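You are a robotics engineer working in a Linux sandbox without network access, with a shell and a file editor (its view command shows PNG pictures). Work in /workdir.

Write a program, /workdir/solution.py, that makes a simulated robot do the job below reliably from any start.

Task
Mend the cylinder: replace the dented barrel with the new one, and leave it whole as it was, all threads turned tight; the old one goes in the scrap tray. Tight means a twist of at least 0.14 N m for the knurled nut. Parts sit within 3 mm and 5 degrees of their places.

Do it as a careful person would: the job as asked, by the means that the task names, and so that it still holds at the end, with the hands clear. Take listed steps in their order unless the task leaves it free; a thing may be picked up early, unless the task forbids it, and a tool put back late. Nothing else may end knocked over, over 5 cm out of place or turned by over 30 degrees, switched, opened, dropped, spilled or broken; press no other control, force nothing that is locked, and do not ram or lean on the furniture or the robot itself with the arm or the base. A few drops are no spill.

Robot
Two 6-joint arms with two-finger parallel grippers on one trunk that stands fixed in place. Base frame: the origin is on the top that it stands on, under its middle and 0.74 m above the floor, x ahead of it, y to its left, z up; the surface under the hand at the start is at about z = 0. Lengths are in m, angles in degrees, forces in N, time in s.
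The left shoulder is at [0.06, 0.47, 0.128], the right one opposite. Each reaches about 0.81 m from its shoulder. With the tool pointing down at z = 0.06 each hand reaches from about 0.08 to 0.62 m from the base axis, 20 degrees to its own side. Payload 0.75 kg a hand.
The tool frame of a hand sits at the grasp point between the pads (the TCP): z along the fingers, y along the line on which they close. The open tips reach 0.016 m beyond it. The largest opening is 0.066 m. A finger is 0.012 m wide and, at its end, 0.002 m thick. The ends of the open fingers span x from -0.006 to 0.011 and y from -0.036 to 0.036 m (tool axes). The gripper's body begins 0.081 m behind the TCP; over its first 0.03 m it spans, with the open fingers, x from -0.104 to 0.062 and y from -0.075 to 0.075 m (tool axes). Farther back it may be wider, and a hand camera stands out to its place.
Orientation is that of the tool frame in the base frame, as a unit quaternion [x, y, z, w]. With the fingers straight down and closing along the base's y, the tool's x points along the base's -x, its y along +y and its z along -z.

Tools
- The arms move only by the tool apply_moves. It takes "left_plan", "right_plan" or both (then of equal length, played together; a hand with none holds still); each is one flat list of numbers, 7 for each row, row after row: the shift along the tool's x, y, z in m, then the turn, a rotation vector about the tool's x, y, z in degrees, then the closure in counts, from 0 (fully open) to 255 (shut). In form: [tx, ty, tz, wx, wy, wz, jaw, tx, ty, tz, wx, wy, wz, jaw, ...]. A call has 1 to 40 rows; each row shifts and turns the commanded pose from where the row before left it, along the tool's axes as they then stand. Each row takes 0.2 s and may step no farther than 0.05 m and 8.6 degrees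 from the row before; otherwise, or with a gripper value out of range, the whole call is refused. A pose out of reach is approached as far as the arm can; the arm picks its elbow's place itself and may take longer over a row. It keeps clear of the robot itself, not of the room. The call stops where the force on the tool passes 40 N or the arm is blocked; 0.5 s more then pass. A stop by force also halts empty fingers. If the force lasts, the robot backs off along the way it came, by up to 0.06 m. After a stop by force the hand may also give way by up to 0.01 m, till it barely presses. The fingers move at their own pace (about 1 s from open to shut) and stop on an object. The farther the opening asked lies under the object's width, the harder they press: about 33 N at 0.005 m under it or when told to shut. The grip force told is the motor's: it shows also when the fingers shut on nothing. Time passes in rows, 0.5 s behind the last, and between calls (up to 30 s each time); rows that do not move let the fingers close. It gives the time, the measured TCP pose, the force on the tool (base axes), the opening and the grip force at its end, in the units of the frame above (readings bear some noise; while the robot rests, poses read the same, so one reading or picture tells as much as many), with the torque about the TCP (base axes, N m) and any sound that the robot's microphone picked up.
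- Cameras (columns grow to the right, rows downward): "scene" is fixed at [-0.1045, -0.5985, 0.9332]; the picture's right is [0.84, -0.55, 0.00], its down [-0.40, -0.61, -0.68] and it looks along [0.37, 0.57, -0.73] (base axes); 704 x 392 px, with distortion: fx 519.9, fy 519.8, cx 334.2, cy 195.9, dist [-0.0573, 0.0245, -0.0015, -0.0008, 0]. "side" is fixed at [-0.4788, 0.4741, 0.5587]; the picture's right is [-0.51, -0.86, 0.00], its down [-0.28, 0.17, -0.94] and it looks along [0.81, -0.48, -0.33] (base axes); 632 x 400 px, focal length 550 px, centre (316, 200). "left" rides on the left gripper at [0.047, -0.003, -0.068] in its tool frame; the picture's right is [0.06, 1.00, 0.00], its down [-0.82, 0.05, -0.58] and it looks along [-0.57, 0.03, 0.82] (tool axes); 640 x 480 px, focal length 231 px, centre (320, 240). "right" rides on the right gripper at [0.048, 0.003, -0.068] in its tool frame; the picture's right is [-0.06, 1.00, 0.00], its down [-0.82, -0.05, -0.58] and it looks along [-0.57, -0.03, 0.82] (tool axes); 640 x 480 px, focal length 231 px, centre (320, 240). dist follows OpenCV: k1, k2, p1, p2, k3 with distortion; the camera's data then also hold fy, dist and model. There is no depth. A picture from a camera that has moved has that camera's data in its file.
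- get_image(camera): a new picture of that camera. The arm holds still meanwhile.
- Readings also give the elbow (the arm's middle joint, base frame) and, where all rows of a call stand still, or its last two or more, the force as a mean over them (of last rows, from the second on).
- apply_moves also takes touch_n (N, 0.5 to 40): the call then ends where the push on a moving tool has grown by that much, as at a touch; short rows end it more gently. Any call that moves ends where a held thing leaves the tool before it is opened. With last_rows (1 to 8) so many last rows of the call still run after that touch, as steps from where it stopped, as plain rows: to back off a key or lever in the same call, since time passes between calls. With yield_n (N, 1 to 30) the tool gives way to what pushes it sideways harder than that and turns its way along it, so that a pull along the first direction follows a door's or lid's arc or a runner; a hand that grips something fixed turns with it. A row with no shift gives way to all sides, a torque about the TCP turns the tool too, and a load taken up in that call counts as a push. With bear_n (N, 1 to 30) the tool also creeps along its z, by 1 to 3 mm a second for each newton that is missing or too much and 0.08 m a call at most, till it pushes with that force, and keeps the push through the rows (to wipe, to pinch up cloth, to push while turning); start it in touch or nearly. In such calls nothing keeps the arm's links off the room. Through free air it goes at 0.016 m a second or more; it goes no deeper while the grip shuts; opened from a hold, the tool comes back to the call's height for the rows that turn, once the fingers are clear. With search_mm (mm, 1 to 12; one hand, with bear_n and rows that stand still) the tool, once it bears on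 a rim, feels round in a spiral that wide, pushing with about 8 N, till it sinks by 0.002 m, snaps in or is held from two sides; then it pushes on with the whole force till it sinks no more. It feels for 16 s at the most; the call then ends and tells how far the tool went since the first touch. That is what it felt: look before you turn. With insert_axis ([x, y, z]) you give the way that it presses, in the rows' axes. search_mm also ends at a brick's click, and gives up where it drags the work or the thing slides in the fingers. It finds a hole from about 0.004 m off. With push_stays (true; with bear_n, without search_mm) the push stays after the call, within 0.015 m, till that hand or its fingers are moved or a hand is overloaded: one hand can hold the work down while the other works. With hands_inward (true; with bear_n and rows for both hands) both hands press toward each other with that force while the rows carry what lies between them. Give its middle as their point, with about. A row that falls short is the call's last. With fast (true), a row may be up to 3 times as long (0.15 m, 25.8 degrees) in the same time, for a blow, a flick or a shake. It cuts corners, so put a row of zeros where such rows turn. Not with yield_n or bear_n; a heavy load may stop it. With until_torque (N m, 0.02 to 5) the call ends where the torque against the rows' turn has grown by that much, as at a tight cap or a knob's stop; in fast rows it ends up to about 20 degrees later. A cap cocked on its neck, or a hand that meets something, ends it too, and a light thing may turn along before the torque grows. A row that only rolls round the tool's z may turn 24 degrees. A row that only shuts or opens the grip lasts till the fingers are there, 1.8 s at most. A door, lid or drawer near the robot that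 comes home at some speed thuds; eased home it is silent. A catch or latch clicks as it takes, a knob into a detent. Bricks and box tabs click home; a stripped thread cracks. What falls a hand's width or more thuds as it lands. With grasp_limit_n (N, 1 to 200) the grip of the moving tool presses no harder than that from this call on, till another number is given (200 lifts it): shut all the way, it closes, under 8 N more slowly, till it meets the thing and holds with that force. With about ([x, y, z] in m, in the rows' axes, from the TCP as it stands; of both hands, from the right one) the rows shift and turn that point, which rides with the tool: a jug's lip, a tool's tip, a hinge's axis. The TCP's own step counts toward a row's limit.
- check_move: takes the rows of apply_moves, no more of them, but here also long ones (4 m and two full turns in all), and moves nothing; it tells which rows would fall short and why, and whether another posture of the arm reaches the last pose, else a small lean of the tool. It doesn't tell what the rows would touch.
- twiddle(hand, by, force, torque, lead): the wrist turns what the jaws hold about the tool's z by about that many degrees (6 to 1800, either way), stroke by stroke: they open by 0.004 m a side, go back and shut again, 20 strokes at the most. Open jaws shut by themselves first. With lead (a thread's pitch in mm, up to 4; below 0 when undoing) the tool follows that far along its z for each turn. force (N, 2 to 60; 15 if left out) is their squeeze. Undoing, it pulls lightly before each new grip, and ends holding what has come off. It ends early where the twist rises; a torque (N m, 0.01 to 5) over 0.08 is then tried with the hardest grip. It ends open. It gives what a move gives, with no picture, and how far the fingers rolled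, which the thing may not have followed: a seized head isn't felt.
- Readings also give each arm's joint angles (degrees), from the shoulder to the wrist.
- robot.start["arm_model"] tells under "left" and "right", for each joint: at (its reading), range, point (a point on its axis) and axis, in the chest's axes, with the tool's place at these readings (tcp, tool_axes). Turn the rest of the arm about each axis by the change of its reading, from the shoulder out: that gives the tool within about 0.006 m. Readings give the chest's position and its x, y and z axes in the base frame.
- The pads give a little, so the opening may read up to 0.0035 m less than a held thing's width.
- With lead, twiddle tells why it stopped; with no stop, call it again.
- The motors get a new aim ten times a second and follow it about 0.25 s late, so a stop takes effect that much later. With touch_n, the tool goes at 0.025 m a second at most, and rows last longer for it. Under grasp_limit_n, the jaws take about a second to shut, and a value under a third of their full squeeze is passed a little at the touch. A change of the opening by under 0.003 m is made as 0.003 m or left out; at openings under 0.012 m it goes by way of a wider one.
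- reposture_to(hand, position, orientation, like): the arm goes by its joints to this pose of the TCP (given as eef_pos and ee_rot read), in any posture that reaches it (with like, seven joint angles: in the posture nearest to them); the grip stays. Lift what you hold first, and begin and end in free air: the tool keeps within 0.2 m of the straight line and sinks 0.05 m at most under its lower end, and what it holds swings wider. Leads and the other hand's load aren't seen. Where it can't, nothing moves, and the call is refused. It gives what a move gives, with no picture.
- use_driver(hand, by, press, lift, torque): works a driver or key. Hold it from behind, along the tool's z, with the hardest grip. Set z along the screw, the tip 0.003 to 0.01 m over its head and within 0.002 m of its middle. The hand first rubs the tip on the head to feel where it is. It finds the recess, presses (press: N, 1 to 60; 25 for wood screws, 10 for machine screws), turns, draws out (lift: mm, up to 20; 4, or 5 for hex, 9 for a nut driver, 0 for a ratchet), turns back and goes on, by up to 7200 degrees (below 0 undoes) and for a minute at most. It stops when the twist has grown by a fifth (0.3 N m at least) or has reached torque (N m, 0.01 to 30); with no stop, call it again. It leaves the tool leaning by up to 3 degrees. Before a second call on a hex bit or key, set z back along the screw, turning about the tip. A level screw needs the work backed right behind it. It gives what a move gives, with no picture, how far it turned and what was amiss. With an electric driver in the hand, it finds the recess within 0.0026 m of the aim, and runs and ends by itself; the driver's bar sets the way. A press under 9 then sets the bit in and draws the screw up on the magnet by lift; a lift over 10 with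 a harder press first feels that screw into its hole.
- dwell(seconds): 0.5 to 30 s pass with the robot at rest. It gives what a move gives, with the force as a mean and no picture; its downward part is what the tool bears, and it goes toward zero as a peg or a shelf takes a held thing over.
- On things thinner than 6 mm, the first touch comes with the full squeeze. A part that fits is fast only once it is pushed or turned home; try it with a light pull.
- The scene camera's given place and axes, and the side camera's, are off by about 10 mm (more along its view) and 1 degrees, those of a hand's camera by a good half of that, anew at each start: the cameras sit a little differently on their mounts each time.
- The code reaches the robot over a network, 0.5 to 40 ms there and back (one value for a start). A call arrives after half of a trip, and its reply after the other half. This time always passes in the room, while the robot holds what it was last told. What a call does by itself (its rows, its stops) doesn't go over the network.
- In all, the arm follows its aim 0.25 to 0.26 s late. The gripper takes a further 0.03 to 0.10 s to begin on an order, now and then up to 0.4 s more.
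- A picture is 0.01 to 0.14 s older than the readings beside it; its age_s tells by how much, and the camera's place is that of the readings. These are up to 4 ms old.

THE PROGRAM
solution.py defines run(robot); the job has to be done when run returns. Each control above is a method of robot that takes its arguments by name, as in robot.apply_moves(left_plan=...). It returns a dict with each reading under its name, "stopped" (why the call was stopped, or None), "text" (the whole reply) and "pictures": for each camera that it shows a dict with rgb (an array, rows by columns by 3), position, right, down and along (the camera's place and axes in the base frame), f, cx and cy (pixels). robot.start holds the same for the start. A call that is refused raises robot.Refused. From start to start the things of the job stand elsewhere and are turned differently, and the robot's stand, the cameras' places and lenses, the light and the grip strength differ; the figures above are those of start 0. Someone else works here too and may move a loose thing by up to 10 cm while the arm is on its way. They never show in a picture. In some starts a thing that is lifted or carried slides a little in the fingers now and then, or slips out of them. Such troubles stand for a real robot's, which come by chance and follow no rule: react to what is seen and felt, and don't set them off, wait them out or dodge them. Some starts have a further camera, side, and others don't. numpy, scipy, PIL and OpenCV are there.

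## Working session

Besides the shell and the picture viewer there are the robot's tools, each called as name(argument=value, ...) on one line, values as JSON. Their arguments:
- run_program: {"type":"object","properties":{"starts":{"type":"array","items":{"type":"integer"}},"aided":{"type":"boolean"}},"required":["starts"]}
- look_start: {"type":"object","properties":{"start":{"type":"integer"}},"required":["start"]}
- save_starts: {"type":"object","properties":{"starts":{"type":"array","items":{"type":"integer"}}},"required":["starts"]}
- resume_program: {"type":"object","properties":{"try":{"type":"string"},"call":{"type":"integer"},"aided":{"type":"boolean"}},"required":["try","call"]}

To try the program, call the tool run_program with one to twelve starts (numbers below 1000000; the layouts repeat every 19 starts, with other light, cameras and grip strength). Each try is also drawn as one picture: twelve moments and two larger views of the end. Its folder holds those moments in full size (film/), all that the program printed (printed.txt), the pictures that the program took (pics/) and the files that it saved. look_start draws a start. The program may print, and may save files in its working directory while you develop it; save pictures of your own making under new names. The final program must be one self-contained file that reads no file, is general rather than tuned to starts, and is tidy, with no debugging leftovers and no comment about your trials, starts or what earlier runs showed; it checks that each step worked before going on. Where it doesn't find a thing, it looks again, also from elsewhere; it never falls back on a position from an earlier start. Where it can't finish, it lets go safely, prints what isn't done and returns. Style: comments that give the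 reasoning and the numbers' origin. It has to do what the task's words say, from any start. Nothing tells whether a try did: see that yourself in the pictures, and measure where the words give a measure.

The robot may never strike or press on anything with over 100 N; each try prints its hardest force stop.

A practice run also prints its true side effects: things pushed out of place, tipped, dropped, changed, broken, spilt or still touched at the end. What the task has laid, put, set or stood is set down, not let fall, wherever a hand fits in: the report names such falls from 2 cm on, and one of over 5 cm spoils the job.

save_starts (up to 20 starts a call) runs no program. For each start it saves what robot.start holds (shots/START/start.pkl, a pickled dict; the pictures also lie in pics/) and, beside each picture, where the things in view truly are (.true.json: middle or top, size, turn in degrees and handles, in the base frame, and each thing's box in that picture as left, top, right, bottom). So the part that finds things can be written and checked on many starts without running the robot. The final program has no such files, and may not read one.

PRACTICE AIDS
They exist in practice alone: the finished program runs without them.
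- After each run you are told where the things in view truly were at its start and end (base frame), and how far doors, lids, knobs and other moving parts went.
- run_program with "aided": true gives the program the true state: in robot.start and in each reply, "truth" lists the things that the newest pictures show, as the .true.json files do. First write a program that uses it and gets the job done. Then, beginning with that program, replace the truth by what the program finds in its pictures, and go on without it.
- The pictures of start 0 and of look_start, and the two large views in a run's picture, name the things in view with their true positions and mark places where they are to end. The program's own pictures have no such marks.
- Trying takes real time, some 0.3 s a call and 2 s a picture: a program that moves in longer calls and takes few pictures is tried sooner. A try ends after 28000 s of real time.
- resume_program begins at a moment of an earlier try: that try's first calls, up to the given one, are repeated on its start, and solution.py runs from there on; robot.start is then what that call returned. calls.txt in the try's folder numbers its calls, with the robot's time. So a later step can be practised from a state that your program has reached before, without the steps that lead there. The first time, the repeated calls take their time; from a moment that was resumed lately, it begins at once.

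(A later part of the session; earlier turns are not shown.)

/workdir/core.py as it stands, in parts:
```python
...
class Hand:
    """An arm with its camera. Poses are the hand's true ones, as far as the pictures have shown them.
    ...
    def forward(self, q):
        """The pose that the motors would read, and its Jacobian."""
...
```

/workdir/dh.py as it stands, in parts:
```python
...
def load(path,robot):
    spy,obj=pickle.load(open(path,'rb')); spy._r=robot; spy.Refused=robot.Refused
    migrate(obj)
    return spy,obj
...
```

```bash
cd /workdir && cat src/p6_plan.py src/p2_shapes.py; cat dev.py
```

```text
# ---------------------------------------------------------------- choosing grasps, spots and routes

TURNS = np.arange(0, 360, 3)
SPINS = np.array([spin(turn) for turn in TURNS])
MARGINS = {0: math.inf, 1: 8.0, 5: 4.0, 10: 3.0, 20: 1.0, 30: 0.3}   # what it costs to come nearer than so many mm to anything

# The gripper from the front is a cross (data sheet and pictures of it), here as boxes between two corners: the rail,
# the bar and wrist behind it, the camera on one side and a spare housing on the other.
BOXES = np.array([[(-22, -75, -110), (22, 75, -72)], [(-35, -39, -230), (35, 39, -85)],
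                  [(35, -15, -125), (66, 15, -54)], [(-104, -22, -125), (-35, 22, -96)]]) * MM


def lattice(xs, ys, zs):
    return np.array([(x, y, z) for x in xs for y in ys for z in zs])


def box_points(low, high):
    """Points over a box's front, and down its four long edges."""
    xs, ys, zs = [np.linspace(a, b, 1 + math.ceil((b - a) / 0.016)) for a, b in zip(low, high)]
    return np.r_[lattice(xs, ys, zs[-1:]), lattice(xs[[0, -1]], ys[[0, -1]], zs[:-1:2])]


BODY = np.concatenate([box_points(*box) for box in BOXES])
FINGER = np.r_[lattice((-2, 8), (0, 2), [16]), lattice((-8, 12), (0, 9), [0]), lattice((-14, 15), (2, 16), [-17]),
               lattice((-21, 0, 22), (4, 19), [-30]), lattice((-27, -9, 9, 27), (6, 21), [-43])] * MM
ROD_POINTS = lattice((-23, 23), (-23, 23), range(BARREL_SEAT, ROD_TOP + 1, 20)) * MM
NUT_TOPS = lattice((-23, 23), (-23, 23), [NUT_SEAT + 20]) * MM


def hand_points(gap):
    finger = FINGER + [0, gap / 2, 0]
    return np.r_[finger, finger * [1, -1, 1], BODY]


def carried(tools, points):
    return points @ tools[:, :3, :3].transpose(0, 2, 1) + tools[:, None, :3, 3]


def padded(skyline, mm):
    heights = grow(skyline, mm * MM)
    return heights + (heights > 0.005) * min(mm, 15) * MM


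def headroom(skyline, points):
    """How far each set of points could sink before one of them meets the skyline."""
    return (points[..., 2] - skyline[cell_of(points)]).min(1)


def wrist_from_shoulder(hand, tools):
    return tools[:, :3, 3] - hand.hand_length * tools[:, :3, 2] - hand.shoulder


def forearm_for(hand, wrist):
    """The way from the elbow to the wrist. Upper arm and forearm are about equally long."""
    out = np.linalg.norm(wrist[:, :2], axis=1)
    slant = np.arctan2(wrist[:, 2], out) - np.arccos(np.minimum(np.linalg.norm(wrist, axis=1) / hand.arm_length, 1))
    return np.c_[wrist[:, :2] * (np.cos(slant) / out)[:, None], np.sin(slant)]


def forearm_room(hand, wrist, points):
    """How near the forearm's axis comes to any of these points."""
    forearm, offsets = forearm_for(hand, wrist)[:, None], points - hand.shoulder - wrist[:, None]
    along = np.minimum((offsets * forearm).sum(2, keepdims=True), 0)
    return np.linalg.norm(offsets - along * forearm, axis=2).min(1)


def wrist_angles(hand, tools, wrist):
    """The sine of the angle by which the fingers point below the forearm, and about what the last two joints read, in degrees."""
    forearm = forearm_for(hand, wrist)
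    hinge = np.cross(forearm, tools[:, :3, 2])
    bend = (hinge * np.cross(UP, wrist)).sum(1) / np.linalg.norm(wrist[:, :2], axis=1)
    pitch = np.arctan2(np.linalg.norm(hinge, axis=1), (forearm * tools[:, :3, 2]).sum(1))
    roll = np.arctan2((hinge * tools[:, :3, 0]).sum(1), (hinge * tools[:, :3, 1]).sum(1))
    return bend, np.degrees(pitch), abs(np.degrees(roll))


class Planner:
    """Plans for one part on the bench as it now stands. A grasp is the tool's pose in the part's frame."""

    def __init__(self, bench, part=None):
        self.bench, self.part = bench, part
        self.skyline = bench.skyline(without=part)
        # The map is too coarse for grasps close beside the rods, so their distance is reckoned apart.
        no_rods = np.where(self.skyline == ROD_TOP * MM, BARREL_SEAT * MM, self.skyline)
        self.padded = {mm: padded(no_rods, mm) for mm in MARGINS}
        # The trays are light and give way, so as a last resort a finger may squeeze in between a rim and a part that cannot be rolled.
        if part and tip_of(part.pose) != 90:
            self.padded[0] = np.where(np.isin(no_rods, [tray.rim for tray in bench.trays()]), 0, no_rods)

    def costs(self, hand, T, mounted, grasp):
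        """How awkward each of TURNS is for holding the part at T and lifting it clear."""
        part = self.part
        tools = T @ SPINS @ grasp.pose
        wrist = wrist_from_shoulder(hand, tools)
        lifted = wrist + part.way_out(T) * UP
        slack = hand.arm_length - np.linalg.norm(lifted, axis=1)
        (bend, _, roll), pitch = wrist_angles(hand, tools, wrist), wrist_angles(hand, tools, lifted)[1]
        # Where the hand comes into line with the forearm, the wrist's joints have to whirl round.
        cost = np.maximum(0.05 - slack, 0) / 0.015 + roll / 150 + 6 * np.maximum(0.45 - bend, 0)
        fit = (slack > 0.012) & (roll < 158) & (pitch < 120) & (bend > 0.2) & (np.linalg.norm(wrist[:, :2], axis=1) > 0.16)
        fit &= hand.waist_for(wrist) < WAIST - math.radians(0.3 if mounted and part.play else 0.8)
        # A hand that reaches past the cylinder brings the forearm down over it. That is about as thick as the wrist,
        # so with a nut's radius 50 mm from its axis is a touch.
        room = forearm_room(hand, wrist, move(self.bench.stand, NUT_TOPS))
        fit &= room > 0.06
        cost += np.maximum(0.08 - room, 0) / 0.01
        if part.square or mounted and not part.play:
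            fit &= (TURNS % 90 == 0) & (not grasp.by_wall)
        # The fingers had best close on the level, and beside a lying nut the lower one has no room to do otherwise.
        slant = abs(tools[:, 2, 1])
        fit &= (slant < (0.03 if part.play and tip_of(T) == 90 else 0.51)) & (tools[:, 2, 2] < -0.6)
        cost += 8 * slant
        # What has failed from one side is rather tried from another.
        cost += 1.5 * sum(tools[:, :3, 0] @ tried > 0.94 for tried in part.tried)
        cost[~fit], tools = math.inf, tools[fit]
        if not fit.any():
            return cost
        # Squared up to the cylinder, the fingers pass between the rods more closely than the map can tell.
        points = carried(tools, BODY if mounted else hand_points(grasp.opening))
        body, tips = points[:, -len(BODY):, 2].min(1), points[..., 2].min(1) - part.span(T)[0]
        own_base = np.linalg.norm(points[..., :2] - hand.shoulder[:2], axis=2).min(1) < 0.085
        cost[fit] += np.select([own_base | (body < 5 * MM) | (tips < 1 * MM) & (not mounted), body < 15 * MM], [math.inf, 1.5])
        for mm, price in MARGINS.items():
            cost[fit] += np.where(headroom(self.padded[mm], points) < 0, price, 0)
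        fingers = move(inv(self.bench.stand), points[:, :-len(BODY)])
        cost[fit] += 8 * ((outside_nuts(fingers[..., :2]) < 0) & (fingers[..., 2] < ROD_TOP * MM)).any(1)
        rods = ((move(self.bench.stand, ROD_POINTS) - tools[:, None, :3, 3]) @ tools[:, :3, :3])[:, :, None]
        gap = np.linalg.norm(np.maximum(np.maximum(BOXES[:, 0] - rods, rods - BOXES[:, 1]), 0), axis=3).min((1, 2)) - 3 * MM
        cost[fit] += np.where(gap < 2.5 * MM, math.inf, np.maximum(0.04 / np.maximum(gap, MM) - 1.3, 0))
        return cost

    def placing(self, hand, grasp, turn, goals):
        """The cost and the pose of the best way to put the part at one of the goals; the cover keeps its turn."""
        best = (math.inf, None)
        for rank, goal in enumerate(goals):
            if 0.04 * rank < best[0]:
                cost = self.costs(hand, goal, goal is self.part.seat, grasp) + 0.04 * rank
                k = turn // 3 if self.part.square and not tip_of(self.part.pose) else cost.argmin()
                best = min(best, (cost[k], goal @ SPINS[k]), key=first)
        return best

    def takings(self, hands, T, mounted):
        """The ways to take the part from T as (cost, hand, turn, grasp), the best first."""
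        ways = []
        for rank, hand in enumerate(hands):
            for grasp in self.part.grasps(T, mounted):
                cost = self.costs(hand, T, mounted, grasp) + grasp.price + rank
                ways += [(cost[k], hand, TURNS[k], grasp) for k in np.argsort(cost)[:4 if self.part.square else 1] if cost[k] < math.inf]
        return sorted(ways, key=first)

    def best_of(self, ways, goals):
        """The way of taking that is cheapest together with putting the part at one of the goals."""
        best = (math.inf, None, None, None)
        for cost, hand, turn, grasp in ways:
            if cost < best[0]:
                best = min(best, (cost + self.placing(hand, grasp, turn, goals)[0], hand, turn, grasp), key=first)
        return best

    def spots(self, hands, near, count, spacing, in_tray=False):
        """Places where the part can stand with room for the fingers: in the parts tray, or else those nearest to a point."""
        bench, part = self.bench, self.part
        free = CELL * ndimage.distance_transform_edt(self.skyline < 0.005) > part.radius + 0.026
        free &= CELL * ndimage.distance_transform_edt(self.skyline < 0.1) > 0.085
        free &= np.any([(abs(footprint(pose(hand.shoulder), 0, 0) - 0.36) < 0.17)
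                        & (hand.waist_for(CELLS - hand.shoulder[:2]) < WAIST - math.radians(2)) for hand in hands], axis=0)
        for T in bench.awkward:
            free &= footprint(T, 0, 0) > part.radius + 0.04
        spots, distance = [], footprint(pose(near), 0, 0)
        if in_tray and bench.parts_tray.pose is not None:
            slots = [bench.parts_tray.pose @ shift(1.35 * x * MM, 1.2 * y * MM) for x, y in CORNERS]
            spots = [T for T in slots if free[cell_of(T[:3, 3])]]
        free &= (bench.floors() == 0) & (not spots)
        while free.any() and len(spots) < count:
            spots.append(shift(*CELLS.reshape(-1, 2)[np.where(free, distance, math.inf).argmin()]) @ spin(heading(part.seat)))
            free &= footprint(spots[-1], 0, 0) > spacing
        return [bench.on_floor(part, T) for T in spots]

    def transfer(self, hands, ways, goals):
        """The hand, turn and grasp for the next leg, and that leg's goals: a stop on the way, if no one grasp serves both ends."""
        part = self.part
        best = self.righting(hands, ways) if tip_of(part.pose) else (*self.best_of(ways, goals), goals)
        for rank, stop in enumerate(self.spots(hands, part.middle, 80, 0.03) if best[0] > 6 and not tip_of(part.pose) else []):
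            cost, *leg = self.best_of(ways, [stop])
            cost += 1 + 0.03 * rank
            if cost + 0.5 < best[0]:
                best = min(best, (cost + self.best_of(self.takings(hands, stop, False), goals[:3])[0], *leg, [stop]), key=first)
        if best[1] is None:
            raise Trouble(f"no hand can move the {part.name} from where it is")
        return best[1:]

    def laying(self, hands, ways, tip):
        """The best way to put the part down nearby at this tip, counting the grasp that has to follow."""
        part, best = self.part, (math.inf, None)
        for rank, spot in enumerate(self.spots(hands, part.middle, 24, 0.04)):
            if tip == tip_of(part.pose) and norm(spot[:2, 3] - part.middle[:2]) < 0.03:
                continue
            for yaw in range(0, 360, 30) if tip == 90 else [0]:
                stop = about(move(spot, part.centre), spin(yaw) @ tipped(tip)) @ spot
                stop = shift(z=-part.span(stop)[0]) @ stop
                cost, *leg = self.best_of(ways, [stop])
                cost += 0.05 * rank
                if cost + 1 < best[0]:
                    onward = [way[0] for way in self.takings(hands, stop, False) if tip == 0 or way[3].tilt < tip - 44]
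                    best = min(best, (cost + min(onward, default=math.inf), *leg, [stop]), key=first)
        return best

    def righting(self, hands, ways):
        """A fallen part gets a quarter turn: taken with the hand 45 degrees to one side, put down with it 45 to the other.

        Where there is no room to take it like that, it is first laid somewhere else.
        """
        tip = tip_of(self.part.pose)
        suited = [way for way in ways if way[3].tilt < tip - 44]
        turned, moved_first = self.laying(hands, suited, tip - 90), self.laying(hands, ways, tip)
        return moved_first if turned[1] is None or moved_first[0] + 2 < suited[0][0] else turned

    def rolling(self, hands):
        """A fallen part that no hand can get round is rolled into the open under the shut fingertips, as one rolls a pencil.

        Returns the hand, its grasp and its poses, which carry the tips from 35 degrees behind the crest to as far before it.
        """
        part, best = self.part, (math.inf, None)
        radius, angles = part.width / 2, np.radians(np.linspace(-35, 35, 12))
        for side in (1, -1) if lean(part.pose) > 82 and not part.square else ():
            way = side * radius * np.cross(part.pose[:3, 2], UP)
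            arc = np.outer(angles - angles[0] + np.sin(angles), way) + np.outer(np.cos(angles), radius * UP)
            onward = math.inf
            for rolls in (1, 2, 3):
                there = pose(rolls * np.ptp(angles) * way) @ part.pose
                if headroom(self.skyline, carried(there[None], part.hull))[0] < -5 * MM:
                    break
                onward = min([onward] + [taking[0] + 10 * rolls for taking in self.takings(hands, there, False)])
            # A barrel is long enough to be touched nearer to one end, where the hand may have more room.
            for hand, tilt, along in product(hands, range(-45, 46, 15), (0, -20, 20) if part.tube else [0]) if onward < math.inf else ():
                tips = move(part.pose, part.belly + along * MM * UP) + arc
                grasp = Grasp(shift(z=tips[0, 2]) @ FLIP @ tipped(tilt) @ shift(-3 * MM, 0, -TIP), 0.0, 0.0)
                cost = sum(self.costs(hand, shift(*tip[:2]), False, grasp) for tip in tips[[0, -1]])
                tool = shift(z=-tips[0, 2]) @ SPINS[cost.argmin()] @ grasp.pose
                cost = cost.min() + onward + abs(tilt) / 15 + abs(along) / 10
                best = min(best, (cost, hand, grasp, np.array([pose(tip) @ tool for tip in tips])), key=first)
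        if best[1] is None:
            raise Trouble(f"no hand reaches the {part.name}")
        return best[1:]

    def route(self, hand, T):
        """Tool poses from over the hand's place to over T, high enough to clear everything yet within reach."""
        points = hand_points(hand.gap if hand.part else WIDEST)
        if hand.part:
            points = np.r_[points, move(hand.hold, hand.part.hull)]
        # Any loose thing may have been moved into the way.
        skyline = np.maximum(padded(self.skyline, 20), TALL + 10 * MM)
        straight = hand.line_to(T, 0.02)
        share = np.linspace(0, 1, len(straight))
        inward = hand.shoulder[:2] - straight[:, :2, 3].mean(0)
        for bow in (0, 0.04, 0.08, 0.12, 0.16):
            tools = straight.copy()
            tools[:, :2, 3] += np.outer(4 * bow * share * (1 - share), inward / norm(inward))
            z, wrist = tools[:, 2, 3], wrist_from_shoulder(hand, tools)
            lowest = ndimage.maximum_filter1d(z - headroom(skyline, carried(tools, points)), 3)
            highest = z - wrist[:, 2] + np.sqrt(np.maximum((hand.arm_length - 0.004) ** 2 - (wrist[:, :2] ** 2).sum(1), 0))
            if (lowest < np.minimum(highest, 0.36)).all():
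                tools[:, 2, 3] = np.maximum(np.minimum(np.maximum(z, lowest.max()), highest - 0.03), lowest)
                return tools
        raise Trouble(f"the {hand.name} hand has no clear way to {np.round(T[:3, 3], 3)}")
# ---------------------------------------------------------------- the cylinder's parts
# Sizes in mm, measured in close-up pictures. Each part has its origin in the middle of its seating face.

CORNERS = [(-23, -23), (23, 23), (-23, 23), (23, -23)]   # tie rods, in crosswise order
BARREL_SEAT, PISTON_TOP, COVER_SEAT, NUT_SEAT, ROD_TOP = 70, 105, 140, 160, 170
THREAD = 6                                              # a nut is free this far above its seat; the pitch is 1 mm
TRAY_HALF = np.array([85, 75]) * MM


def stand_shape():
    s = Shape().outline(49.8, 74.8, 7, 22).outline(50, 75, 0.5, 22).box(50, 75, 0, 7.5)
    s.outline(39.7, 43, 45.4, 12).box(40, 43, 8, 45.6).outline(30, 30, 46, 10).box(30, 30, 46, BARREL_SEAT)
    for x, y in CORNERS:
        s.circle(math.copysign(34, x), math.copysign(61, y), 12.7, 6.5, 12)
        s.drum(x, y, 2.9, BARREL_SEAT, 156, 10).drum(x, y, 3.05, 156, 168.7, 4).circle(x, y, ROD_TOP + 0.2, 2, 8)
    return s.circle(0, 0, PISTON_TOP, 20.25, 30).drum(0, 0, 23.1, BARREL_SEAT, 101, 4)


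def cover_shape():
    s = Shape().outline(29.9, 29.9, 0, 14).outline(29.9, 29.9, 20, 14).box(30, 30, 0, 20)
    for x, y in CORNERS:
        s.circle(x, y, 20, 3.9, 12).circle(x, y, 0, 3.9, 12)
    return s.circle(0, 0, 22, 7.9, 20).circle(0, 0, 22, 4.4, 14).circle(0, 0, -4.5, 22.7, 30)


def barrel_shape():
    return (Shape().circle(0, 0, 70, 26.1, 48).circle(0, 0, 70, 23.7, 48).circle(0, 0, 0, 26.1, 30).circle(0, 0, 0, 23.7, 30)
            .drum(0, 0, 26.2, 0, 70, 10, hollow=True))


STAND, COVER, NEW_BARREL = stand_shape(), cover_shape(), barrel_shape()
OLD_BARREL = barrel_shape().circle(0, 0, 10.8, 26.6, 30).circle(0, 0, 28.4, 26.6, 30)   # with its red band
NUT = (Shape().circle(0, 0, 20, 10.83, 28).circle(0, 0, 20, 3.15, 12).circle(0, 0, 8, 10.83, 24)
       .circle(0, 0, 0, 6.45, 16).circle(0, 0, 0, 3.15, 12).drum(0, 0, 10.83, 8, 20, 3).drum(0, 0, 6.45, 0, 8, 2))
SPOT, BARREL_AXIS = Shape().circle(0, 0, 0, 7, 16).points, Shape().line((0, 0, 0), (0, 0, 70), 12).points   # where colours are judged


def finger_shape(gap):
    """The fingers' three straight outline edges in the tool frame."""
    s = Shape()
    for side in (-1, 1):
        for a, b, count in (((8.36, 2.21, 15), (14.35, 15.35, -15), 24), ((8, 0.13, 16.2), (-0.3, 0, 15.8), 8),
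                            ((-1.65, 0, 15), (-24.66, 6.39, -48), 36)):
            s.line(*[(x, side * (y + gap / 2 / MM), z) for x, y, z in (a, b)], count)
    return s


FINGER_OUTLINE = np.array([(8.4, 0, 16), (8.4, 2.2, 16), (15, 16, -17), (27.5, 25, -45), (27.5, 48, -45), (0, 48, -62),
                           (-27, 7, -56), (-1.6, 0, 16)]) * MM
"""dev harness: logs every step of core.Job into log.txt, checkpoints before each step"""
from dh import *
import core,traceback,functools
LOG=None;ROB=None
def log(*a):
    print(ROB.n,'t%.0f'%(ROB.log[-1][3].get('t',0) if ROB.log and 't' in ROB.log[-1][3] else ROB.t),*a,file=LOG,flush=True)
def fmt(T): d=untwist(T);return '[%.1f %.1f %.1f|%.1f %.1f %.1f]'%(*(d[:3]*1e3),*np.degrees(d[3:]))
def xy(T): return '(%.3f %.3f %.4f %d)'%(*T[:3,3],heading(T)) if T[2,2]>.999 else '(%.3f %.3f %.4f axis %d TIP %d)'%(*T[:3,3],math.degrees(math.atan2(T[1,2],T[0,2])),math.degrees(math.acos(max(-1,T[2,2]))))
def hook(cls,name,before=None,after=None):
    f=getattr(cls,name)
    @functools.wraps(f)
    def g(s,*a,**k):
        c=before(s,*a,**k) if before else None
        r=f(s,*a,**k)
        if after: after(s,r,c,*a,**k)
        return r
    setattr(cls,name,g)
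def short(a): return {k:v for k,v in a.items() if 'plan' not in k}
def setup(robot):
    global LOG,ROB
    LOG=open('log.txt','w');ROB=robot;robot.t=0
    def call_after(s,r,c,rows,aim,**k):
        robot.t=s.reply['t']
        if r: log('  TWIST',s.name,k,'roll %.0f'%s.roll,'Mz %.2f'%s.torque)
        snd=[l for l in s.reply['text'].split('\n') if 'sound' in l or 'thud' in l or 'crack' in l or 'click' in l]
        if snd: log('  SOUND',snd)
    hook(Hand,'call',None,call_after)
    hook(Hand,'locate',lambda s,*a:s.tool,lambda s,r,c,*a:s.score and log('   locate',s.name,r,'%.2f'%s.score,fmt(inv(c)@s.tool)))
    hook(Hand,'settle',lambda s,*a,**k:robot.n,lambda s,r,c,T,*a,**k:(not r or robot.n-c>5) and log('   settle',r,robot.n-c,fmt(inv(T)@s.tool)))
    hook(Job,'check_hold',lambda s,h,p:h.hold,lambda s,r,c,h,p:log('   hold %.2f'%h.hold_score,fmt(h.hold@inv(c)),h.gap))
    hook(Missing,'__init__',lambda s,p,v:log('   confirm',p.name,False,'%.2f'%p.score))
    hook(Job,'confirm',lambda s,p,v:p.pose,lambda s,r,c,p,v:log('   confirm',p.name,True,'%.2f'%p.score,fmt(inv(c)@p.pose) if c is not None else '',p.mounted,'rise %.1f'%(p.rise*1e3) if p.mounted else xy(p.pose)))
    hook(Job,'take',lambda s,h,p,t,g:log(' TAKE',p.name,h.name,'turn',t,'tilt %.0f'%math.degrees(math.acos(min(1,-g.pose[2,2]))),'WALL' if g.by_wall else '',xy(p.pose)),lambda s,r,c,h,*a:log(' taken',h.gap,h.reply[h.name+'_gripper_force']))
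    hook(Job,'put',lambda s,h,w,stop=None:log(' PUT',h.part.name,w,'via' if stop else ''))
    hook(Job,'thread_on',lambda s,*a:robot.n,lambda s,r,c,h,T,l,w:log('  threaded',r,robot.n-c,fmt(inv(T)@h.held)))
    hook(Hand,'dip',lambda s,d:s.held,lambda s,r,c,d:log('   dip %.1f'%(d*1e3),'from %.1f'%(c[2,3]*1e3),np.round((s.held-c)[:3,3]*1e3,1)))
    hook(Hand,'feel_to',lambda s,*a:robot.n,lambda s,r,c,T,*a:log('  felt %.1f'%(r*1e3),robot.n-c,'off',np.round((s.tool-T)[:3,3]*1e3,1)))
    robot.moves=[]
    hook(Hand,'follow',lambda s,p:(s.q,s.aim,s.middle),lambda s,r,c,p:robot.moves.append((robot.n,s.name,*c,np.array(p),s.q,s.aim,bool(s.part))))
    hook(Hand,'roll_to',None,lambda s,r,c,roll,jaw,step=23.9,**k:jaw==SHUT and abs(roll)==SWING and log('    stroke %d %.2f gap %.4f'%(s.roll,s.torque,s.gap)))
    hook(Job,'survey',lambda s,h:log(' SURVEY'),lambda s,r,c,h:log(' surveyed',[xy(t.pose) for t in s.bench.trays()],xy(s.bench.stand),xy(s.bench.origin)))
    hook(Bench,'search',None,lambda s,r,c,v,p,least,tips=None,near=False:log('  search',p.name,'near'*near,'%.2f'%s.score,r is not None and xy(r),'best raw %.2f'%max([c[0] for c in s.cands]+[0])))
    hook(Tray,'confirm',lambda s,v:s.pose,lambda s,r,c,v:log('   tray',s.colour,r,fmt(inv(c)@s.pose)))
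    hook(Job,'tighten',None,lambda s,r,c,h,n,z:log('  tighten',r,np.round(getattr(n,'torques',[]),2),h.gap,h.reply[h.name+'_gripper_force']))
    hook(Job,'roll_out',lambda s,p:log(' ROLL',p.name,xy(p.pose)))
    hook(Job,'recover',lambda s:log(' RECOVER',s.hands[0].gap))
    hook(Job,'place_hand',None,lambda s,r,c,h,p:log('   place',h.name,h in s.placed,'soft %.1f'%h.softness))
    robot.looks=[]
    def looked(s,v,c,h):
        b=s.bench
        if v is None: return
        robot.looks.append(dict(n=robot.n,hand=h.name,camera=v.camera,wood=v.wood,soft=h.softness,free=np.packbits(v.pic.free),placed=h in s.placed,
            held=h.part and (h.part.name,h.held),truth=robot.truth,origin=h.base,
            parts=b and [(p.pose,p.mounted) for p in b.parts],trays=b and [b.scrap_tray.pose,b.parts_tray.pose]))
    hook(Job,'look',None,looked)
    def step(s,p,w):
        k=16-len(s.steps);log('STEP',k,p.name,w)
        keep=robot.log;robot.log=[];pickle.dump((robot,s),open('step%d.pkl'%k,'wb'));robot.log=keep
    hook(Job,'persist',step)
    def pr(*a): log('SAY',*a);print(robot.n,*a)
    core.print=pr
def go(robot,resume=None,do=Job.mend):
    if resume: robot,job=load(resume,robot)
    else: robot=Spy(robot);job=Job(robot)
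    setup(robot)
    try: do(job);log('END')
    except Exception as e:
        log(traceback.format_exc());print('FAIL',robot.n,repr(e),traceback.format_exc().split('\n')[-5:-3])
    finally: pickle.dump(robot.log,open('calls.pkl','wb'));pickle.dump(robot.moves,open('moves.pkl','wb'));pickle.dump(robot.looks,open('looks.pkl','wb'))

def drops(plan):
    """inject slip-outs: plan = {(part name, n-th lift of it)}; the fingers open at the end of that lift"""
    counts={}
    look=Job.look;take=Job.take;armed=[False]
    def take2(s,h,p,t,g):
        counts[p.name]=counts.get(p.name,0)+1;armed[0]=(p.name,counts[p.name]) in plan
        try: return take(s,h,p,t,g)
        finally: armed[0]=False
    def look2(s,h):
        if armed[0] and h.part:
            armed[0]=False;log(' DROP',h.part.name,xy(h.held))
            h.set_jaw(float(243*(1-min(h.gap+.006,.066)/.066)));h.set_jaw(SHUT);h.set_jaw(SHUT)
        return look(s,h)
    Job.take=take2;Job.look=look2
def start_no():
    import re;return int(re.search(r'start(\d+)',os.getcwd()).group(1))

def verify(job):
    """turn each nut on in small steps and note at which torque it starts to follow"""
    for nut in job.bench.nuts:
        hand,turn,grasp=job.takings(nut)[0][1:]
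        job.reach_for(hand,nut,turn,grasp)
        job.regrip(hand,nut,0,-30);hand.roll_to(-20,hand.ajar,3)
        idle=[]
        for k in range(4): hand.roll_to(hand.roll+3,hand.ajar);idle.append(hand.torque)
        hand.set_jaw(SHUT);rows=[]
        def yaw():
            ROB.get_image(camera='scene')
            c=[t for t in ROB.truth if t['name']=='end cover'][0]['centre'];o=(nut.seat[:3,3]-job.bench.stand[:3,3])
            return min([t for t in ROB.truth if t['name']=='knurled nut'],key=lambda t:norm((np.array(t['centre'])-c-o)[:2]))['yaw']
        y0=yaw()
        for k in range(16):
            hand.roll_to(hand.roll+3,SHUT);tq=hand.torque;d=wrap(y0-yaw());rows.append('%.2f/%d'%(tq,d))
            if d>=4: break
        log('VERIFY',nut.name,'idle %.3f'%np.mean(idle),*rows)
        job.back_off(hand,nut)
def mend_verify(job):
    job.mend();log('MENDED');verify(job)

def carry_drops(plan):
    """inject slip-outs in mid-carry: plan = {(part name, n-th carry of it): share of the way}"""
    counts={};armed=[None]
    put=Job.put;fly=Job.fly_over;through=Hand.go_through;call=Hand.call;state={'fly':False}
    def put2(s,h,w,stop=None):
        counts[h.part.name]=counts.get(h.part.name,0)+1;armed[0]=plan.get((h.part.name,counts[h.part.name]))
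        try: return put(s,h,w,stop)
        finally: armed[0]=None
    def call2(s,rows,aim,**k):
        if armed[0] is not None and s.part and len(rows)>6 and sum(norm(r[:2]) for r in rows)>.03:
            n=max(1,int(armed[0]*(len(rows)-1)));armed[0]=None
            jaw=float(243*(1-min(s.gap+.006,.066)/.066))
            rows=[list(r) for r in rows[:n+2]]
            for r in rows[n:]: r[6]=jaw
            call(s,rows+[[0]*6+[jaw]]*2,aim);call(s,[[0]*6+[SHUT]]*2,aim);s.aim=s.q.copy();s.anchor()
            log(' DROP',s.part.name,xy(s.held))
            raise Trouble('injected slip')
        return call(s,rows,aim,**k)
    Job.put=put2;Hand.call=call2
def random_drops(seed,count=2,names=None):
    r=np.random.default_rng(seed)
    opts=[('nut %d'%k,n) for k in (1,2,3,4) for n in (1,2)]+[('end cover',1),('end cover',2),('dented barrel',1),('new barrel',1)]
    if names: opts=[o for o in opts if o[0] in names]
    plan={opts[i]:float(r.uniform(.1,.9)) for i in r.choice(len(opts),count,replace=False)}
    print('plan',plan);carry_drops(plan)
def resume_lost(robot,run,step,call,hand,no_ends=False):
    """resume just after a slip in step `step`; only that step is done"""
    start=robot.start
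    spy,job=load(f'/workdir/runs/{run}/step{step}.pkl',robot);spy.n=call;spy.log=[]
    setup(spy)
    h=[x for x in job.hands if x.name==hand][0];job.hands.sort(key=lambda x:x is not h);job.parked={job.hands[1]}
    for x in job.hands: x.read(start);x.aim=x.q.copy()
    h.jaw=SHUT;h.anchor();p,w=job.steps[0];p.pose,p.mounted,p.laid=None,False,None
    if no_ends:
        g=Part.grasps;Part.grasps=lambda s,T,m:[x for x in g(s,T,m) if abs(x.width-.02)>1e-6]
    try: job.persist(p,w);log('END')
    except Exception as e: log(traceback.format_exc());print('FAIL',repr(e))
    finally: pickle.dump(spy.log,open('calls.pkl','wb'));pickle.dump(spy.looks,open('looks.pkl','wb'))
def resume_step(robot,run,step):
    """resume at the start of a step; only that step is done"""
    spy,job=load(f'/workdir/runs/{run}/step{step}.pkl',robot);spy.log=[]
    setup(spy)
    try: job.persist(*job.steps[0]);log('END')
    except Exception as e: log(traceback.format_exc());print('FAIL',repr(e))
    finally: pickle.dump(spy.log,open('calls.pkl','wb'));pickle.dump(spy.looks,open('looks.pkl','wb'))

ARMED=[None]
def dist_drops():
    """the held part is let go once it has travelled ARMED[0] m"""
    call=Hand.call
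    def call2(s,rows,aim,**k):
        if ARMED[0] is not None and s.part and s.jaw==SHUT:
            way=np.cumsum([norm(r[:3]) for r in rows])
            if way[-1]>ARMED[0]:
                n=int(np.searchsorted(way,ARMED[0]));ARMED[0]=None
                jaw=float(243*(1-min(s.gap+.006,.066)/.066))
                rows=[list(r) for r in rows[:n+1]]
                for r in rows[n:]: r[6]=jaw
                call(s,rows+[[0]*6+[jaw]]*2,aim);call(s,[[0]*6+[SHUT]]*2,aim);s.aim=s.q.copy();s.anchor()
                log(' DROP',s.part.name,xy(s.held))
                raise Trouble('injected slip')
            ARMED[0]-=way[-1]
        return call(s,rows,aim,**k)
    Hand.call=call2
def torture(job):
    r=np.random.default_rng(start_no());dist_drops();job.begin();b=job.bench
    for nut in b.nuts: job.persist(nut,ASIDE)
    for k in range(3):
        if k: job.persist(b.cover,SEAT)
        ARMED[0]=r.uniform(.06,.18);print('cover drop at %.3f'%ARMED[0]);job.persist(b.cover,ASIDE);ARMED[0]=None
    for k in range(2):
        if k: job.persist(b.old,SEAT)
        ARMED[0]=r.uniform(.115,.17);print('old drop at %.3f'%ARMED[0]);job.persist(b.old,SCRAP);ARMED[0]=None
    ARMED[0]=r.uniform(.03,.15);print('new drop at %.3f'%ARMED[0]);job.persist(b.new,SEAT);ARMED[0]=None
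    job.persist(b.cover,SEAT);print('DONE')
```

```bash
cd /workdir && cat t35.py lg.py pics.py t27.py; python3 - <<'E'
import pickle,numpy as np
from dh import *
L=pickle.load(open('runs/052_start401/calls.pkl','rb'))
for k in (216,217):
    e=L[k]
    print(e[0],e[1])
    print(np.round(np.array(e[2]['left_plan']).reshape(-1,7),4))
    print(e[3]['text'][:1500])
E
```

```text
import pickle,sys,numpy as np
L=pickle.load(open('runs/%s/calls.pkl'%sys.argv[1],'rb'))
a,b=int(sys.argv[2]),int(sys.argv[3])
print(len(L),L[0][:2])
for c in L:
    if a<=c[0]<=b:
        r=c[3]
        hand='right' if any('right' in k for k in c[2]) or c[2].get('hand')=='right' or c[2].get('camera')=='right' else 'left'
        print(c[0],c[1],{k:(len(v)//7 if 'plan' in k else v) for k,v in c[2].items() if k not in('like','orientation')},r.get(hand+'_eef_pos'),r.get(hand+'_ee_rot'),r.get(hand+'_joint angles'),r.get(hand+'_force'),r.get('stopped'))
import sys,re
run,a,b=sys.argv[1],int(sys.argv[2]),int(sys.argv[3]);rx=sys.argv[4] if len(sys.argv)>4 else '.'
for l in open('/workdir/runs/%s/log.txt'%run):
    m=re.match(r'(\d+) t',l)
    if m and a<=int(m.group(1))<=b and re.search(rx,l): print(l.rstrip()[:170])
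"""pics.py RUN call [call...] -> v/m.png montage of the pictures taken at (or next after) these calls"""
import sys,glob,os
from mont import mont
def picmap(run):
    calls=[int(l.split()[0]) for l in open(f'runs/{run}/calls.txt') if 'get_image' in l]
    fs=[f for f in sorted(glob.glob(f'runs/{run}/pics/*.png'),key=lambda f:int(os.path.basename(f).split('_')[0])) if not os.path.basename(f).startswith('000')]
    return dict(zip(calls[len(calls)-len(fs):],fs))
if __name__=='__main__':
    m=picmap(sys.argv[1]);fs=[m[min(c for c in m if c>=int(a))] for a in sys.argv[2:]]
    print(fs);mont(fs,'v/m.png',2 if len(fs)<5 else 3,1.0 if len(fs)<5 else .75)
from dh import *
L=pickle.load(open(f'runs/{sys.argv[1]}/looks.pkl','rb'))
last=None
for l in L:
    for t in l['truth'] or []:
        if sys.argv[2] in t['name']:
            cur=(t.get('centre'),t.get('yaw'),t.get('size'))
            if cur!=last: print(l['n'],l['hand'],cur)
            last=cur
            seen=l['n']
print([l['n'] for l in L if any(sys.argv[2] in t['name'] for t in l['truth'] or [])][:60])
print({t['name'] for l in L for t in l['truth'] or []})
217 apply_moves
[[ -0.0095  -0.0211   0.009   -0.4261   1.5079   2.5942 128.8636]
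 [ -0.0042  -0.018    0.0004   0.1229   0.0256   2.8625 128.8636]
 [ -0.0051  -0.0177   0.0004   0.1123   0.0272   2.8628 128.8636]
 [ -0.0059  -0.0173   0.0005   0.1027   0.028    2.8628 128.8636]
 [ -0.0068  -0.017    0.0005   0.0944   0.0278   3.2027 128.8636]
 [ -0.0077  -0.0165   0.0006   0.0866   0.0274   2.8624 128.8636]
 [ -0.0085  -0.016    0.0006   0.0797   0.0269   2.862  128.8636]
 [ -0.0092  -0.0155   0.0006   0.0737   0.0263   2.8615 128.8636]
 [ -0.0083  -0.0142   0.0006  -0.1454   0.5217   2.8614 128.8636]
 [ -0.0107  -0.0144   0.0005   0.0496   0.0197   2.8609 128.8636]
 [ -0.0114  -0.0138   0.0005   0.0464   0.0199   2.8602 128.8636]
 [ -0.0121  -0.0132   0.0005   0.0435   0.0201   2.8594 128.8636]
 [ -0.0127  -0.0126   0.0005   0.0408   0.0203   2.8585 128.8636]
 [ -0.0133  -0.0119   0.0005   0.0385   0.0205   2.8575 128.8636]
 [ -0.0139  -0.0112   0.0005   0.0364   0.0207   2.8563 128.8636]
 [ -0.0144  -0.0105   0.0005   0.0345   0.021    2.8549 128.8636]
 [ -0.0148  -0.0097   0.0005   0.0329   0.0214   2.8531 128.8636]
 [ -0.0153  -0.0089   0.0006   0.0317   0.0218   2.8507 128.8636]
 [ -0.0157  -0.0082   0.0006   0.0309   0.0222   2.8474 128.8636]
 [ -0.016   -0.0074   0.0006   0.0309   0.0226   2.8426 128.8636]
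 [ -0.0163  -0.0065  -0.0038   0.0347   0.0231   2.8212 128.8636]
 [  0.       0.       0.       0.       0.       0.     128.8636]]
t: 423.4
left_eef_pos: [0.2599, 0.0075, 0.1816]
left_ee_rot: [0.555, 0.832, 0.019, -0.021]
left_force: [2.8, -9.3, 2.3]
left_moment: [-0.04, 0.04, 0.01]
left_finger_gap: 0.0326
left_gripper_force: 0.2
left_joint angles: [66.9, 34.1, 0.0, 48.7, -0.6, 100.5, -0.7]
left_elbow: [0.1449, 0.27, 0.3429]
right_eef_pos: [0.2971, -0.4775, 0.3246]
right_ee_rot: [-0.022, 0.999, -0.02, 0.022]
right_force: [0.6, -0.3, -0.5]
right_moment: [-0.01, 0.03, -0.01]
right_finger_gap: 0.0659
right_gripper_force: 0.2
right_joint angles: [0.2, -21.9, 0.0, 93.3, -2.4, 106.0, -3.2]
right_elbow: [0.004, -0.4701, 0.4289]
left joints allow a turn about the tool's z of: [170.0, -170.0]
chest position: [-0.0001, -0.0001, 0.1279]
chest axes: [[1.0, 0.0, 0.0], [0.0, 1.0, 0.0], [0.0, 0.0, 1.0]]
stops so far: 1, the hardest at 40 N
stopped in row 22 (left hand): the force on the tool passed its limit at 40 N (the readings are from after the stop); the commanded pose is now the measured one
218 reposture_toTraceback (most recent call last):
  File "<stdin>", line 7, in <module>
KeyError: 'left_plan'
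```

```bash
cd /workdir && python3 t35.py 052_start401 234 246; python3 lg.py 052_start401 234 260; python3 - <<'E'
import pickle,numpy as np
from dh import *
M=pickle.load(open('runs/052_start401/moves.pkl','rb'))
for m in M:
    if 214<=m[0]<=240: print(m[0],np.round(np.degrees(m[5][-1]),1),np.round(np.degrees(m[6]),1),np.round(np.degrees(m[7]),1))
E
```

```text
1024 (1, 'get_image')
234 get_image {'camera': 'left'} None None None None None
235 apply_moves {'left_plan': 2} [0.2555, -0.0015, 0.2134] [0.391, 0.92, -0.002, 0.008] [67.7, 33.4, 0.0, 43.6, -0.5, 102.1, 21.4] [-4.1, 10.5, -4.7] None
236 apply_moves {'left_plan': 2} [0.2564, -0.0027, 0.2103] [0.391, 0.92, -0.001, 0.008] [67.7, 34.0, 0.0, 43.2, -0.5, 102.1, 21.4] [-4.0, 10.5, -3.7] None
237 apply_moves {'left_plan': 2} [0.2564, -0.0021, 0.2011] [0.391, 0.92, 0.0, 0.009] [67.7, 33.3, 0.0, 46.2, -0.7, 99.9, 21.4] [5.6, -12.7, 3.8] None
238 get_image {'camera': 'left'} None None None None None
239 apply_moves {'left_plan': 2} [0.2559, -0.0013, 0.2039] [0.392, 0.92, 0.002, 0.007] [67.7, 33.2, 0.0, 45.7, -0.7, 100.6, 21.4] [-1.8, 3.2, -3.4] None
240 apply_moves {'left_plan': 3} [0.2565, -0.0023, 0.1958] [0.392, 0.92, 0.002, 0.007] [67.7, 33.2, 0.0, 47.3, -0.8, 99.0, 21.4] [5.3, -11.8, 4.3] None
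241 apply_moves {'left_plan': 2} [0.2559, -0.0025, 0.191] [0.39, 0.921, 0.001, 0.007] [67.7, 32.9, 0.0, 48.8, -0.6, 97.8, 21.7] [4.4, -11.2, 3.4] None
242 apply_moves {'left_plan': 2} [0.2569, -0.0021, 0.1858] [0.393, 0.919, -0.001, 0.011] [67.7, 32.2, 0.0, 51.0, -0.8, 95.9, 21.2] [4.7, -11.0, 2.6] None
243 apply_moves {'left_plan': 3} [0.2566, -0.0022, 0.1822] [0.391, 0.92, -0.002, 0.011] [67.7, 32.1, 0.0, 52.0, -0.7, 95.0, 21.5] [3.7, -9.5, 2.1] None
244 apply_moves {'left_plan': 10} [0.2565, -0.0025, 0.1819] [0.885, -0.466, 0.011, 0.002] [67.7, 32.0, 0.0, 52.2, -0.6, 94.7, -167.9] [2.1, -4.6, -0.6] None
245 apply_moves {'left_plan': 18} [0.2564, -0.0024, 0.183] [0.766, -0.643, 0.014, 0.001] [67.7, 31.6, 0.0, 52.7, -0.7, 94.2, 167.6] [1.0, -1.5, -2.4] None
246 apply_moves {'left_plan': 18} [0.2557, -0.0011, 0.1838] [0.886, -0.463, 0.012, 0.002] [67.7, 31.5, 0.0, 52.7, -0.7, 94.6, -167.6] [-1.7, 3.1, -3.5] None
234 t458    locate left True 0.93 [0.0 -0.2 -0.5|0.1 -0.1 -0.0]
234 t458   search nut 4 near 0.85 (0.257 0.010 0.1609 3) best raw 0.85
234 t458  TAKE nut 4 left turn 312 tilt 0  (0.257 0.010 0.1609 3)
238 t463    locate left True 0.95 [-0.1 -0.1 0.0|0.0 -0.0 -0.0]
238 t463    confirm nut 4 True 0.87 [0.0 0.0 -0.2|0.0 0.0 0.0] True rise 0.7
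243 t468   felt 0.7 4 off [ 0.2 -0.1  0.7]
245 t475     stroke -168 -0.05 gap 0.0202
248 t484     stroke -168 -0.05 gap 0.0205
252 t495     stroke -168 -0.02 gap 0.0205
254 t504     stroke -168 -0.04 gap 0.0208
257 t513     stroke -168 -0.04 gap 0.0208
259 t522     stroke -168 -0.06 gap 0.0208
214 [ 30.4 -20.3 147.3  -1.1  52.   23.4] [ 30.3 -20.8 147.   -1.   52.3  23.5] [ 30.  -22.  146.1  -1.1  52.5  22.7]
216 [ 30.3 -31.9 124.6  -1.   85.8  23.3] [ 30.6 -32.7 124.9  -1.   86.2  23.6] [ 29.9 -33.2 123.6  -1.   86.1  22.5]
220 [ 66.7  35.3  42.9  -0.3 104.7  -1.2] [ 66.7  36.9  43.1  -0.  104.2  -1.7] [ 66.3  36.7  41.7  -0.3 104.7  -1.8]
221 [ 66.7  38.3  37.5  -0.  108.4  -1.6] [ 66.6  39.4  37.2   0.3 108.4  -1.7] [ 66.3  39.1  36.2  -0.  108.8  -1.8]
222 [ 70.6  19.3  45.2  -0.6 114.4  71.4] [ 70.3  19.7  45.1  -0.9 114.4  71.1] [ 70.3  17.6  44.1  -1.  114.8  71.2]
224 [  68.9   -0.2   72.4   -0.7  106.6 -140.2] [  68.4   -0.7   72.8   -0.8  106.1 -140.4] [  68.5   -2.1   72.2   -0.8  106.5 -140.5]
226 [ 71.7 -19.3  92.   -0.8 106.5  52.7] [ 71.8 -19.7  91.7  -1.1 106.8  52.9] [ 71.7 -20.9  91.4  -0.9 107.2  52.9]
228 [ 38.6 -13.2  86.7  -0.7 105.5  -5.4] [ 38.6 -12.7  86.7  -1.  105.4  -5. ] [ 38.3 -12.4  85.6  -0.7 105.6  -5.7]
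230 [ 54.9  13.8  53.8  -0.7 111.4  55.9] [ 54.7  14.3  53.8  -0.5 111.6  55.7] [ 54.8  14.2  52.6  -0.5 112.1  55.7]
232 [ 67.7  33.8  43.3  -0.8 102.1  21.5] [ 67.4  33.9  43.2  -0.7 102.3  21.2] [ 67.7  33.8  42.1  -0.8 102.6  21.1]
233 [ 67.7  33.1  45.5  -0.7 100.4  21.5] [ 67.6  33.3  46.1  -0.6 100.   21.4] [ 67.9  31.   45.2  -0.5 100.3  21.6]
235 [ 67.6  34.   42.9  -0.6 102.5  21.4] [ 67.6  33.4  43.6  -0.5 102.1  21.4] [ 67.8  33.9  41.4  -0.6 103.2  21.5]
236 [ 67.7  33.6  43.5  -0.7 102.   21.5] [ 67.6  34.   43.2  -0.5 102.1  21.4] [ 67.8  33.8  41.9  -0.8 102.4  21.6]
237 [ 67.7  33.2  45.5  -0.7 100.4  21.5] [67.7 33.3 46.2 -0.7 99.9 21.4] [ 67.9  31.2  44.8  -0.9 100.8  21.6]
239 [ 67.7  33.3  45.4  -0.7 100.6  21.4] [ 67.7  33.2  45.7  -0.7 100.6  21.4] [ 67.8  32.   43.8  -0.8 101.6  21.5]
240 [67.7 32.7 47.7 -0.7 98.7 21.4] [67.7 33.2 47.3 -0.8 99.  21.4] [67.8 30.7 46.9 -0.8 99.2 21.6]
```

```bash
cd /workdir && grep -l "passed its limit" runs/04*/log.txt runs/05*/log.txt runs/04[45]*/printed.txt 2>/dev/null; grep -h "passed its limit" runs/04*/log.txt runs/05*/log.txt | cut -c1-120; cat dh.py | head -60; cat > t50.py <<'E'
from dh import *
import glob
st=pickle.load(open('shots/0/start.pkl','rb'))
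class R: start=st
H={n:Hand(R,n) for n in('left','right')}
rows=[]
for f in sorted(glob.glob('runs/04[6-9]_*/moves.pkl')+glob.glob('runs/05*/moves.pkl')):
    try: M=pickle.load(open(f,'rb'))
    except Exception: continue
    for m in M:
        n,name,q0,aim0,mid0,path,q,aim,held=m
        if len(path)<6: continue
        h=H[name];z=lambda q:h.forward(q)[0][2,3]
        rows.append((z(q)-z(path[-1]),np.degrees(path[-1][1]-q0[1]),np.degrees(path[-1][1]),np.degrees(q[1]-path[-1][1]),np.degrees(q[2]-path[-1][2]),np.degrees(mid0[1]),np.degrees(mid0[2]),z(path[-1]),held,f,n))
rows.sort(key=lambda r:r[0])
print(len(rows))
for r in rows[:30]: print('%.1f dq %.0f q %.0f lagS %.2f lagE %.2f mid %.2f %.2f z %.3f'%(r[0]*1e3,*r[1:8]),*r[8:])
print(np.percentile([r[0]*1e3 for r in rows],[0.1,1,5,25,50,75,95,99]))
E
python3 t50.py
```

```text
runs/051_start312/log.txt
runs/052_start401/log.txt
561 t1056 SAY stopped in row 24 (right hand): the force on the tool passed its limit at 46 N (the readings are from afte
218 t424 SAY stopped in row 22 (left hand): the force on the tool passed its limit at 40 N (the readings are from after 
"""dev harness: call counting, checkpoints"""
import sys; sys.path.insert(0,'/workdir')
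from core import *
import pickle, os, time
np.set_printoptions(precision=4,suppress=True,linewidth=200)
class Spy:
    def __init__(s,robot,n=0):
        s._r=robot; s.n=n; s.start=robot.start; s.Refused=robot.Refused; s.truth=robot.start.get('truth'); s.log=[]
    def __getattr__(s,k):
        if k.startswith('_'): raise AttributeError(k)
        f=getattr(s._r,k)
        def g(**a):
            s.n+=1
            r=f(**a)
            if r.get('truth'): s.truth=r['truth']
            s.log.append((s.n,k,a,{x:y for x,y in r.items() if x!='pictures'}))
            return r
        return g
    def __getstate__(s): return {'n':s.n,'start':s.start,'log':s.log,'truth':s.truth}
    def __setstate__(s,d): s.__dict__.update(d)
def save(name,robot,obj):
    pickle.dump((robot,obj),open(name+'.pkl','wb')); print('CHECKPOINT',name,'call',robot.n)
def migrate(job):
    """give old checkpoints the present parts"""
    for h in getattr(job,"hands",[]): h.sees_hold=True
    b=getattr(job,'bench',None)
    if b:
        b.awkward=getattr(b,'awkward',[])
        for p,n in zip(b.parts,Bench(b.stand).parts):
            keep={k:v for k,v in p.__dict__.items() if k in('pose','mounted','turn','seat')}
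            p.__dict__.update(n.__dict__);p.__dict__.update(keep)
def load(path,robot):
    spy,obj=pickle.load(open(path,'rb')); spy._r=robot; spy.Refused=robot.Refused
    migrate(obj)
    return spy,obj
def things(tr,name): return [t for t in tr if t['name']==name]
def brief(r):
    keys=('left_','right_','chest','t:','left joints','right joints')
    return ' | '.join(l for l in r['text'].split('\n') if not l.startswith(keys))
4909
-15.3 dq 49 q 16 lagS 1.73 lagE 0.41 mid 0.98 -1.20 z 0.211 False runs/051_start319/moves.pkl 383
-14.1 dq 62 q 28 lagS 1.33 lagE 0.52 mid 0.19 -0.41 z 0.211 False runs/046_start302/moves.pkl 80
-13.8 dq 39 q 20 lagS 1.45 lagE 0.61 mid 0.00 0.00 z 0.320 False runs/051_start314/moves.pkl 6
-13.7 dq 39 q 10 lagS 1.78 lagE 0.20 mid 0.63 -0.71 z 0.205 False runs/051_start319/moves.pkl 434
-13.1 dq 40 q 18 lagS 1.00 lagE 0.70 mid -0.30 -0.06 z 0.240 False runs/046_start311/moves.pkl 282
-13.0 dq 40 q 19 lagS 1.22 lagE 0.81 mid 0.18 -0.33 z 0.320 False runs/046_start311/moves.pkl 17
-12.8 dq 39 q 19 lagS 1.31 lagE 0.63 mid 0.00 0.00 z 0.320 False runs/051_start322/moves.pkl 6
-12.6 dq 55 q 17 lagS 1.37 lagE 0.36 mid 0.31 -0.29 z 0.205 False runs/046_start302/moves.pkl 202
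-12.5 dq 39 q 19 lagS 0.56 lagE 1.75 mid -0.11 0.15 z 0.320 False runs/051_start319/moves.pkl 17
-12.4 dq -6 q -14 lagS 1.35 lagE 1.11 mid 1.30 0.66 z 0.096 False runs/049_start312/moves.pkl 329
-12.4 dq 39 q 20 lagS 0.76 lagE 1.42 mid 0.00 0.00 z 0.320 False runs/051_start319/moves.pkl 6
-12.4 dq 20 q 19 lagS 0.87 lagE 1.24 mid 0.00 0.00 z 0.320 False runs/052_start403/moves.pkl 6
-12.3 dq 42 q 19 lagS 1.16 lagE 0.75 mid 0.27 -0.64 z 0.323 False runs/051_start326/moves.pkl 482
-12.2 dq 39 q 20 lagS 1.20 lagE 0.68 mid 0.00 0.00 z 0.320 False runs/052_start408/moves.pkl 6
-12.1 dq 56 q 35 lagS 1.55 lagE -0.33 mid 0.13 -0.68 z 0.209 False runs/052_start406/moves.pkl 203
-12.1 dq 39 q 19 lagS 1.04 lagE 0.91 mid 0.00 0.00 z 0.320 False runs/052_start402/moves.pkl 6
-12.1 dq 59 q 21 lagS 1.19 lagE 0.37 mid 0.03 -0.51 z 0.215 True runs/046_start302/moves.pkl 737
-12.0 dq 46 q 19 lagS 1.42 lagE 0.32 mid 0.15 -0.11 z 0.321 False runs/051_start322/moves.pkl 350
-12.0 dq 39 q 20 lagS 1.31 lagE 0.45 mid 0.00 0.00 z 0.320 False runs/051_start313/moves.pkl 6
-12.0 dq 39 q 20 lagS 1.23 lagE 0.58 mid 0.00 0.00 z 0.320 False runs/046_start307/moves.pkl 6
-11.8 dq 49 q 19 lagS 1.70 lagE -0.30 mid 0.14 -0.04 z 0.208 False runs/051_start314/moves.pkl 147
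-11.8 dq 63 q 29 lagS 1.54 lagE -0.26 mid 0.27 -0.57 z 0.212 False runs/051_start312/moves.pkl 86
-11.7 dq 39 q 19 lagS 1.15 lagE 0.65 mid 0.00 0.00 z 0.320 False runs/049_start317/moves.pkl 6
-11.7 dq 41 q 19 lagS 1.86 lagE -0.57 mid 0.19 -0.59 z 0.204 True runs/046_start311/moves.pkl 728
-11.6 dq 39 q 19 lagS 1.14 lagE 0.65 mid 0.00 0.00 z 0.320 False runs/052_start411/moves.pkl 6
-11.6 dq 49 q 26 lagS 1.04 lagE 0.57 mid -0.01 -0.52 z 0.203 False runs/052_start406/moves.pkl 266
-11.6 dq 39 q 19 lagS 0.92 lagE 0.99 mid 0.00 0.00 z 0.320 False runs/046_start309/moves.pkl 6
-11.6 dq 39 q 20 lagS 1.14 lagE 0.65 mid 0.00 0.00 z 0.320 False runs/051_start318/moves.pkl 6
-11.5 dq 39 q 19 lagS 1.01 lagE 0.85 mid 0.00 0.00 z 0.320 False runs/046_start310/moves.pkl 6
-11.5 dq 12 q 20 lagS 0.89 lagE 1.02 mid 0.00 0.00 z 0.320 False runs/046_start308/moves.pkl 6
[-12.9907 -10.7626  -7.26    -3.0502  -0.287    2.2597   4.4318   6.0179]
```

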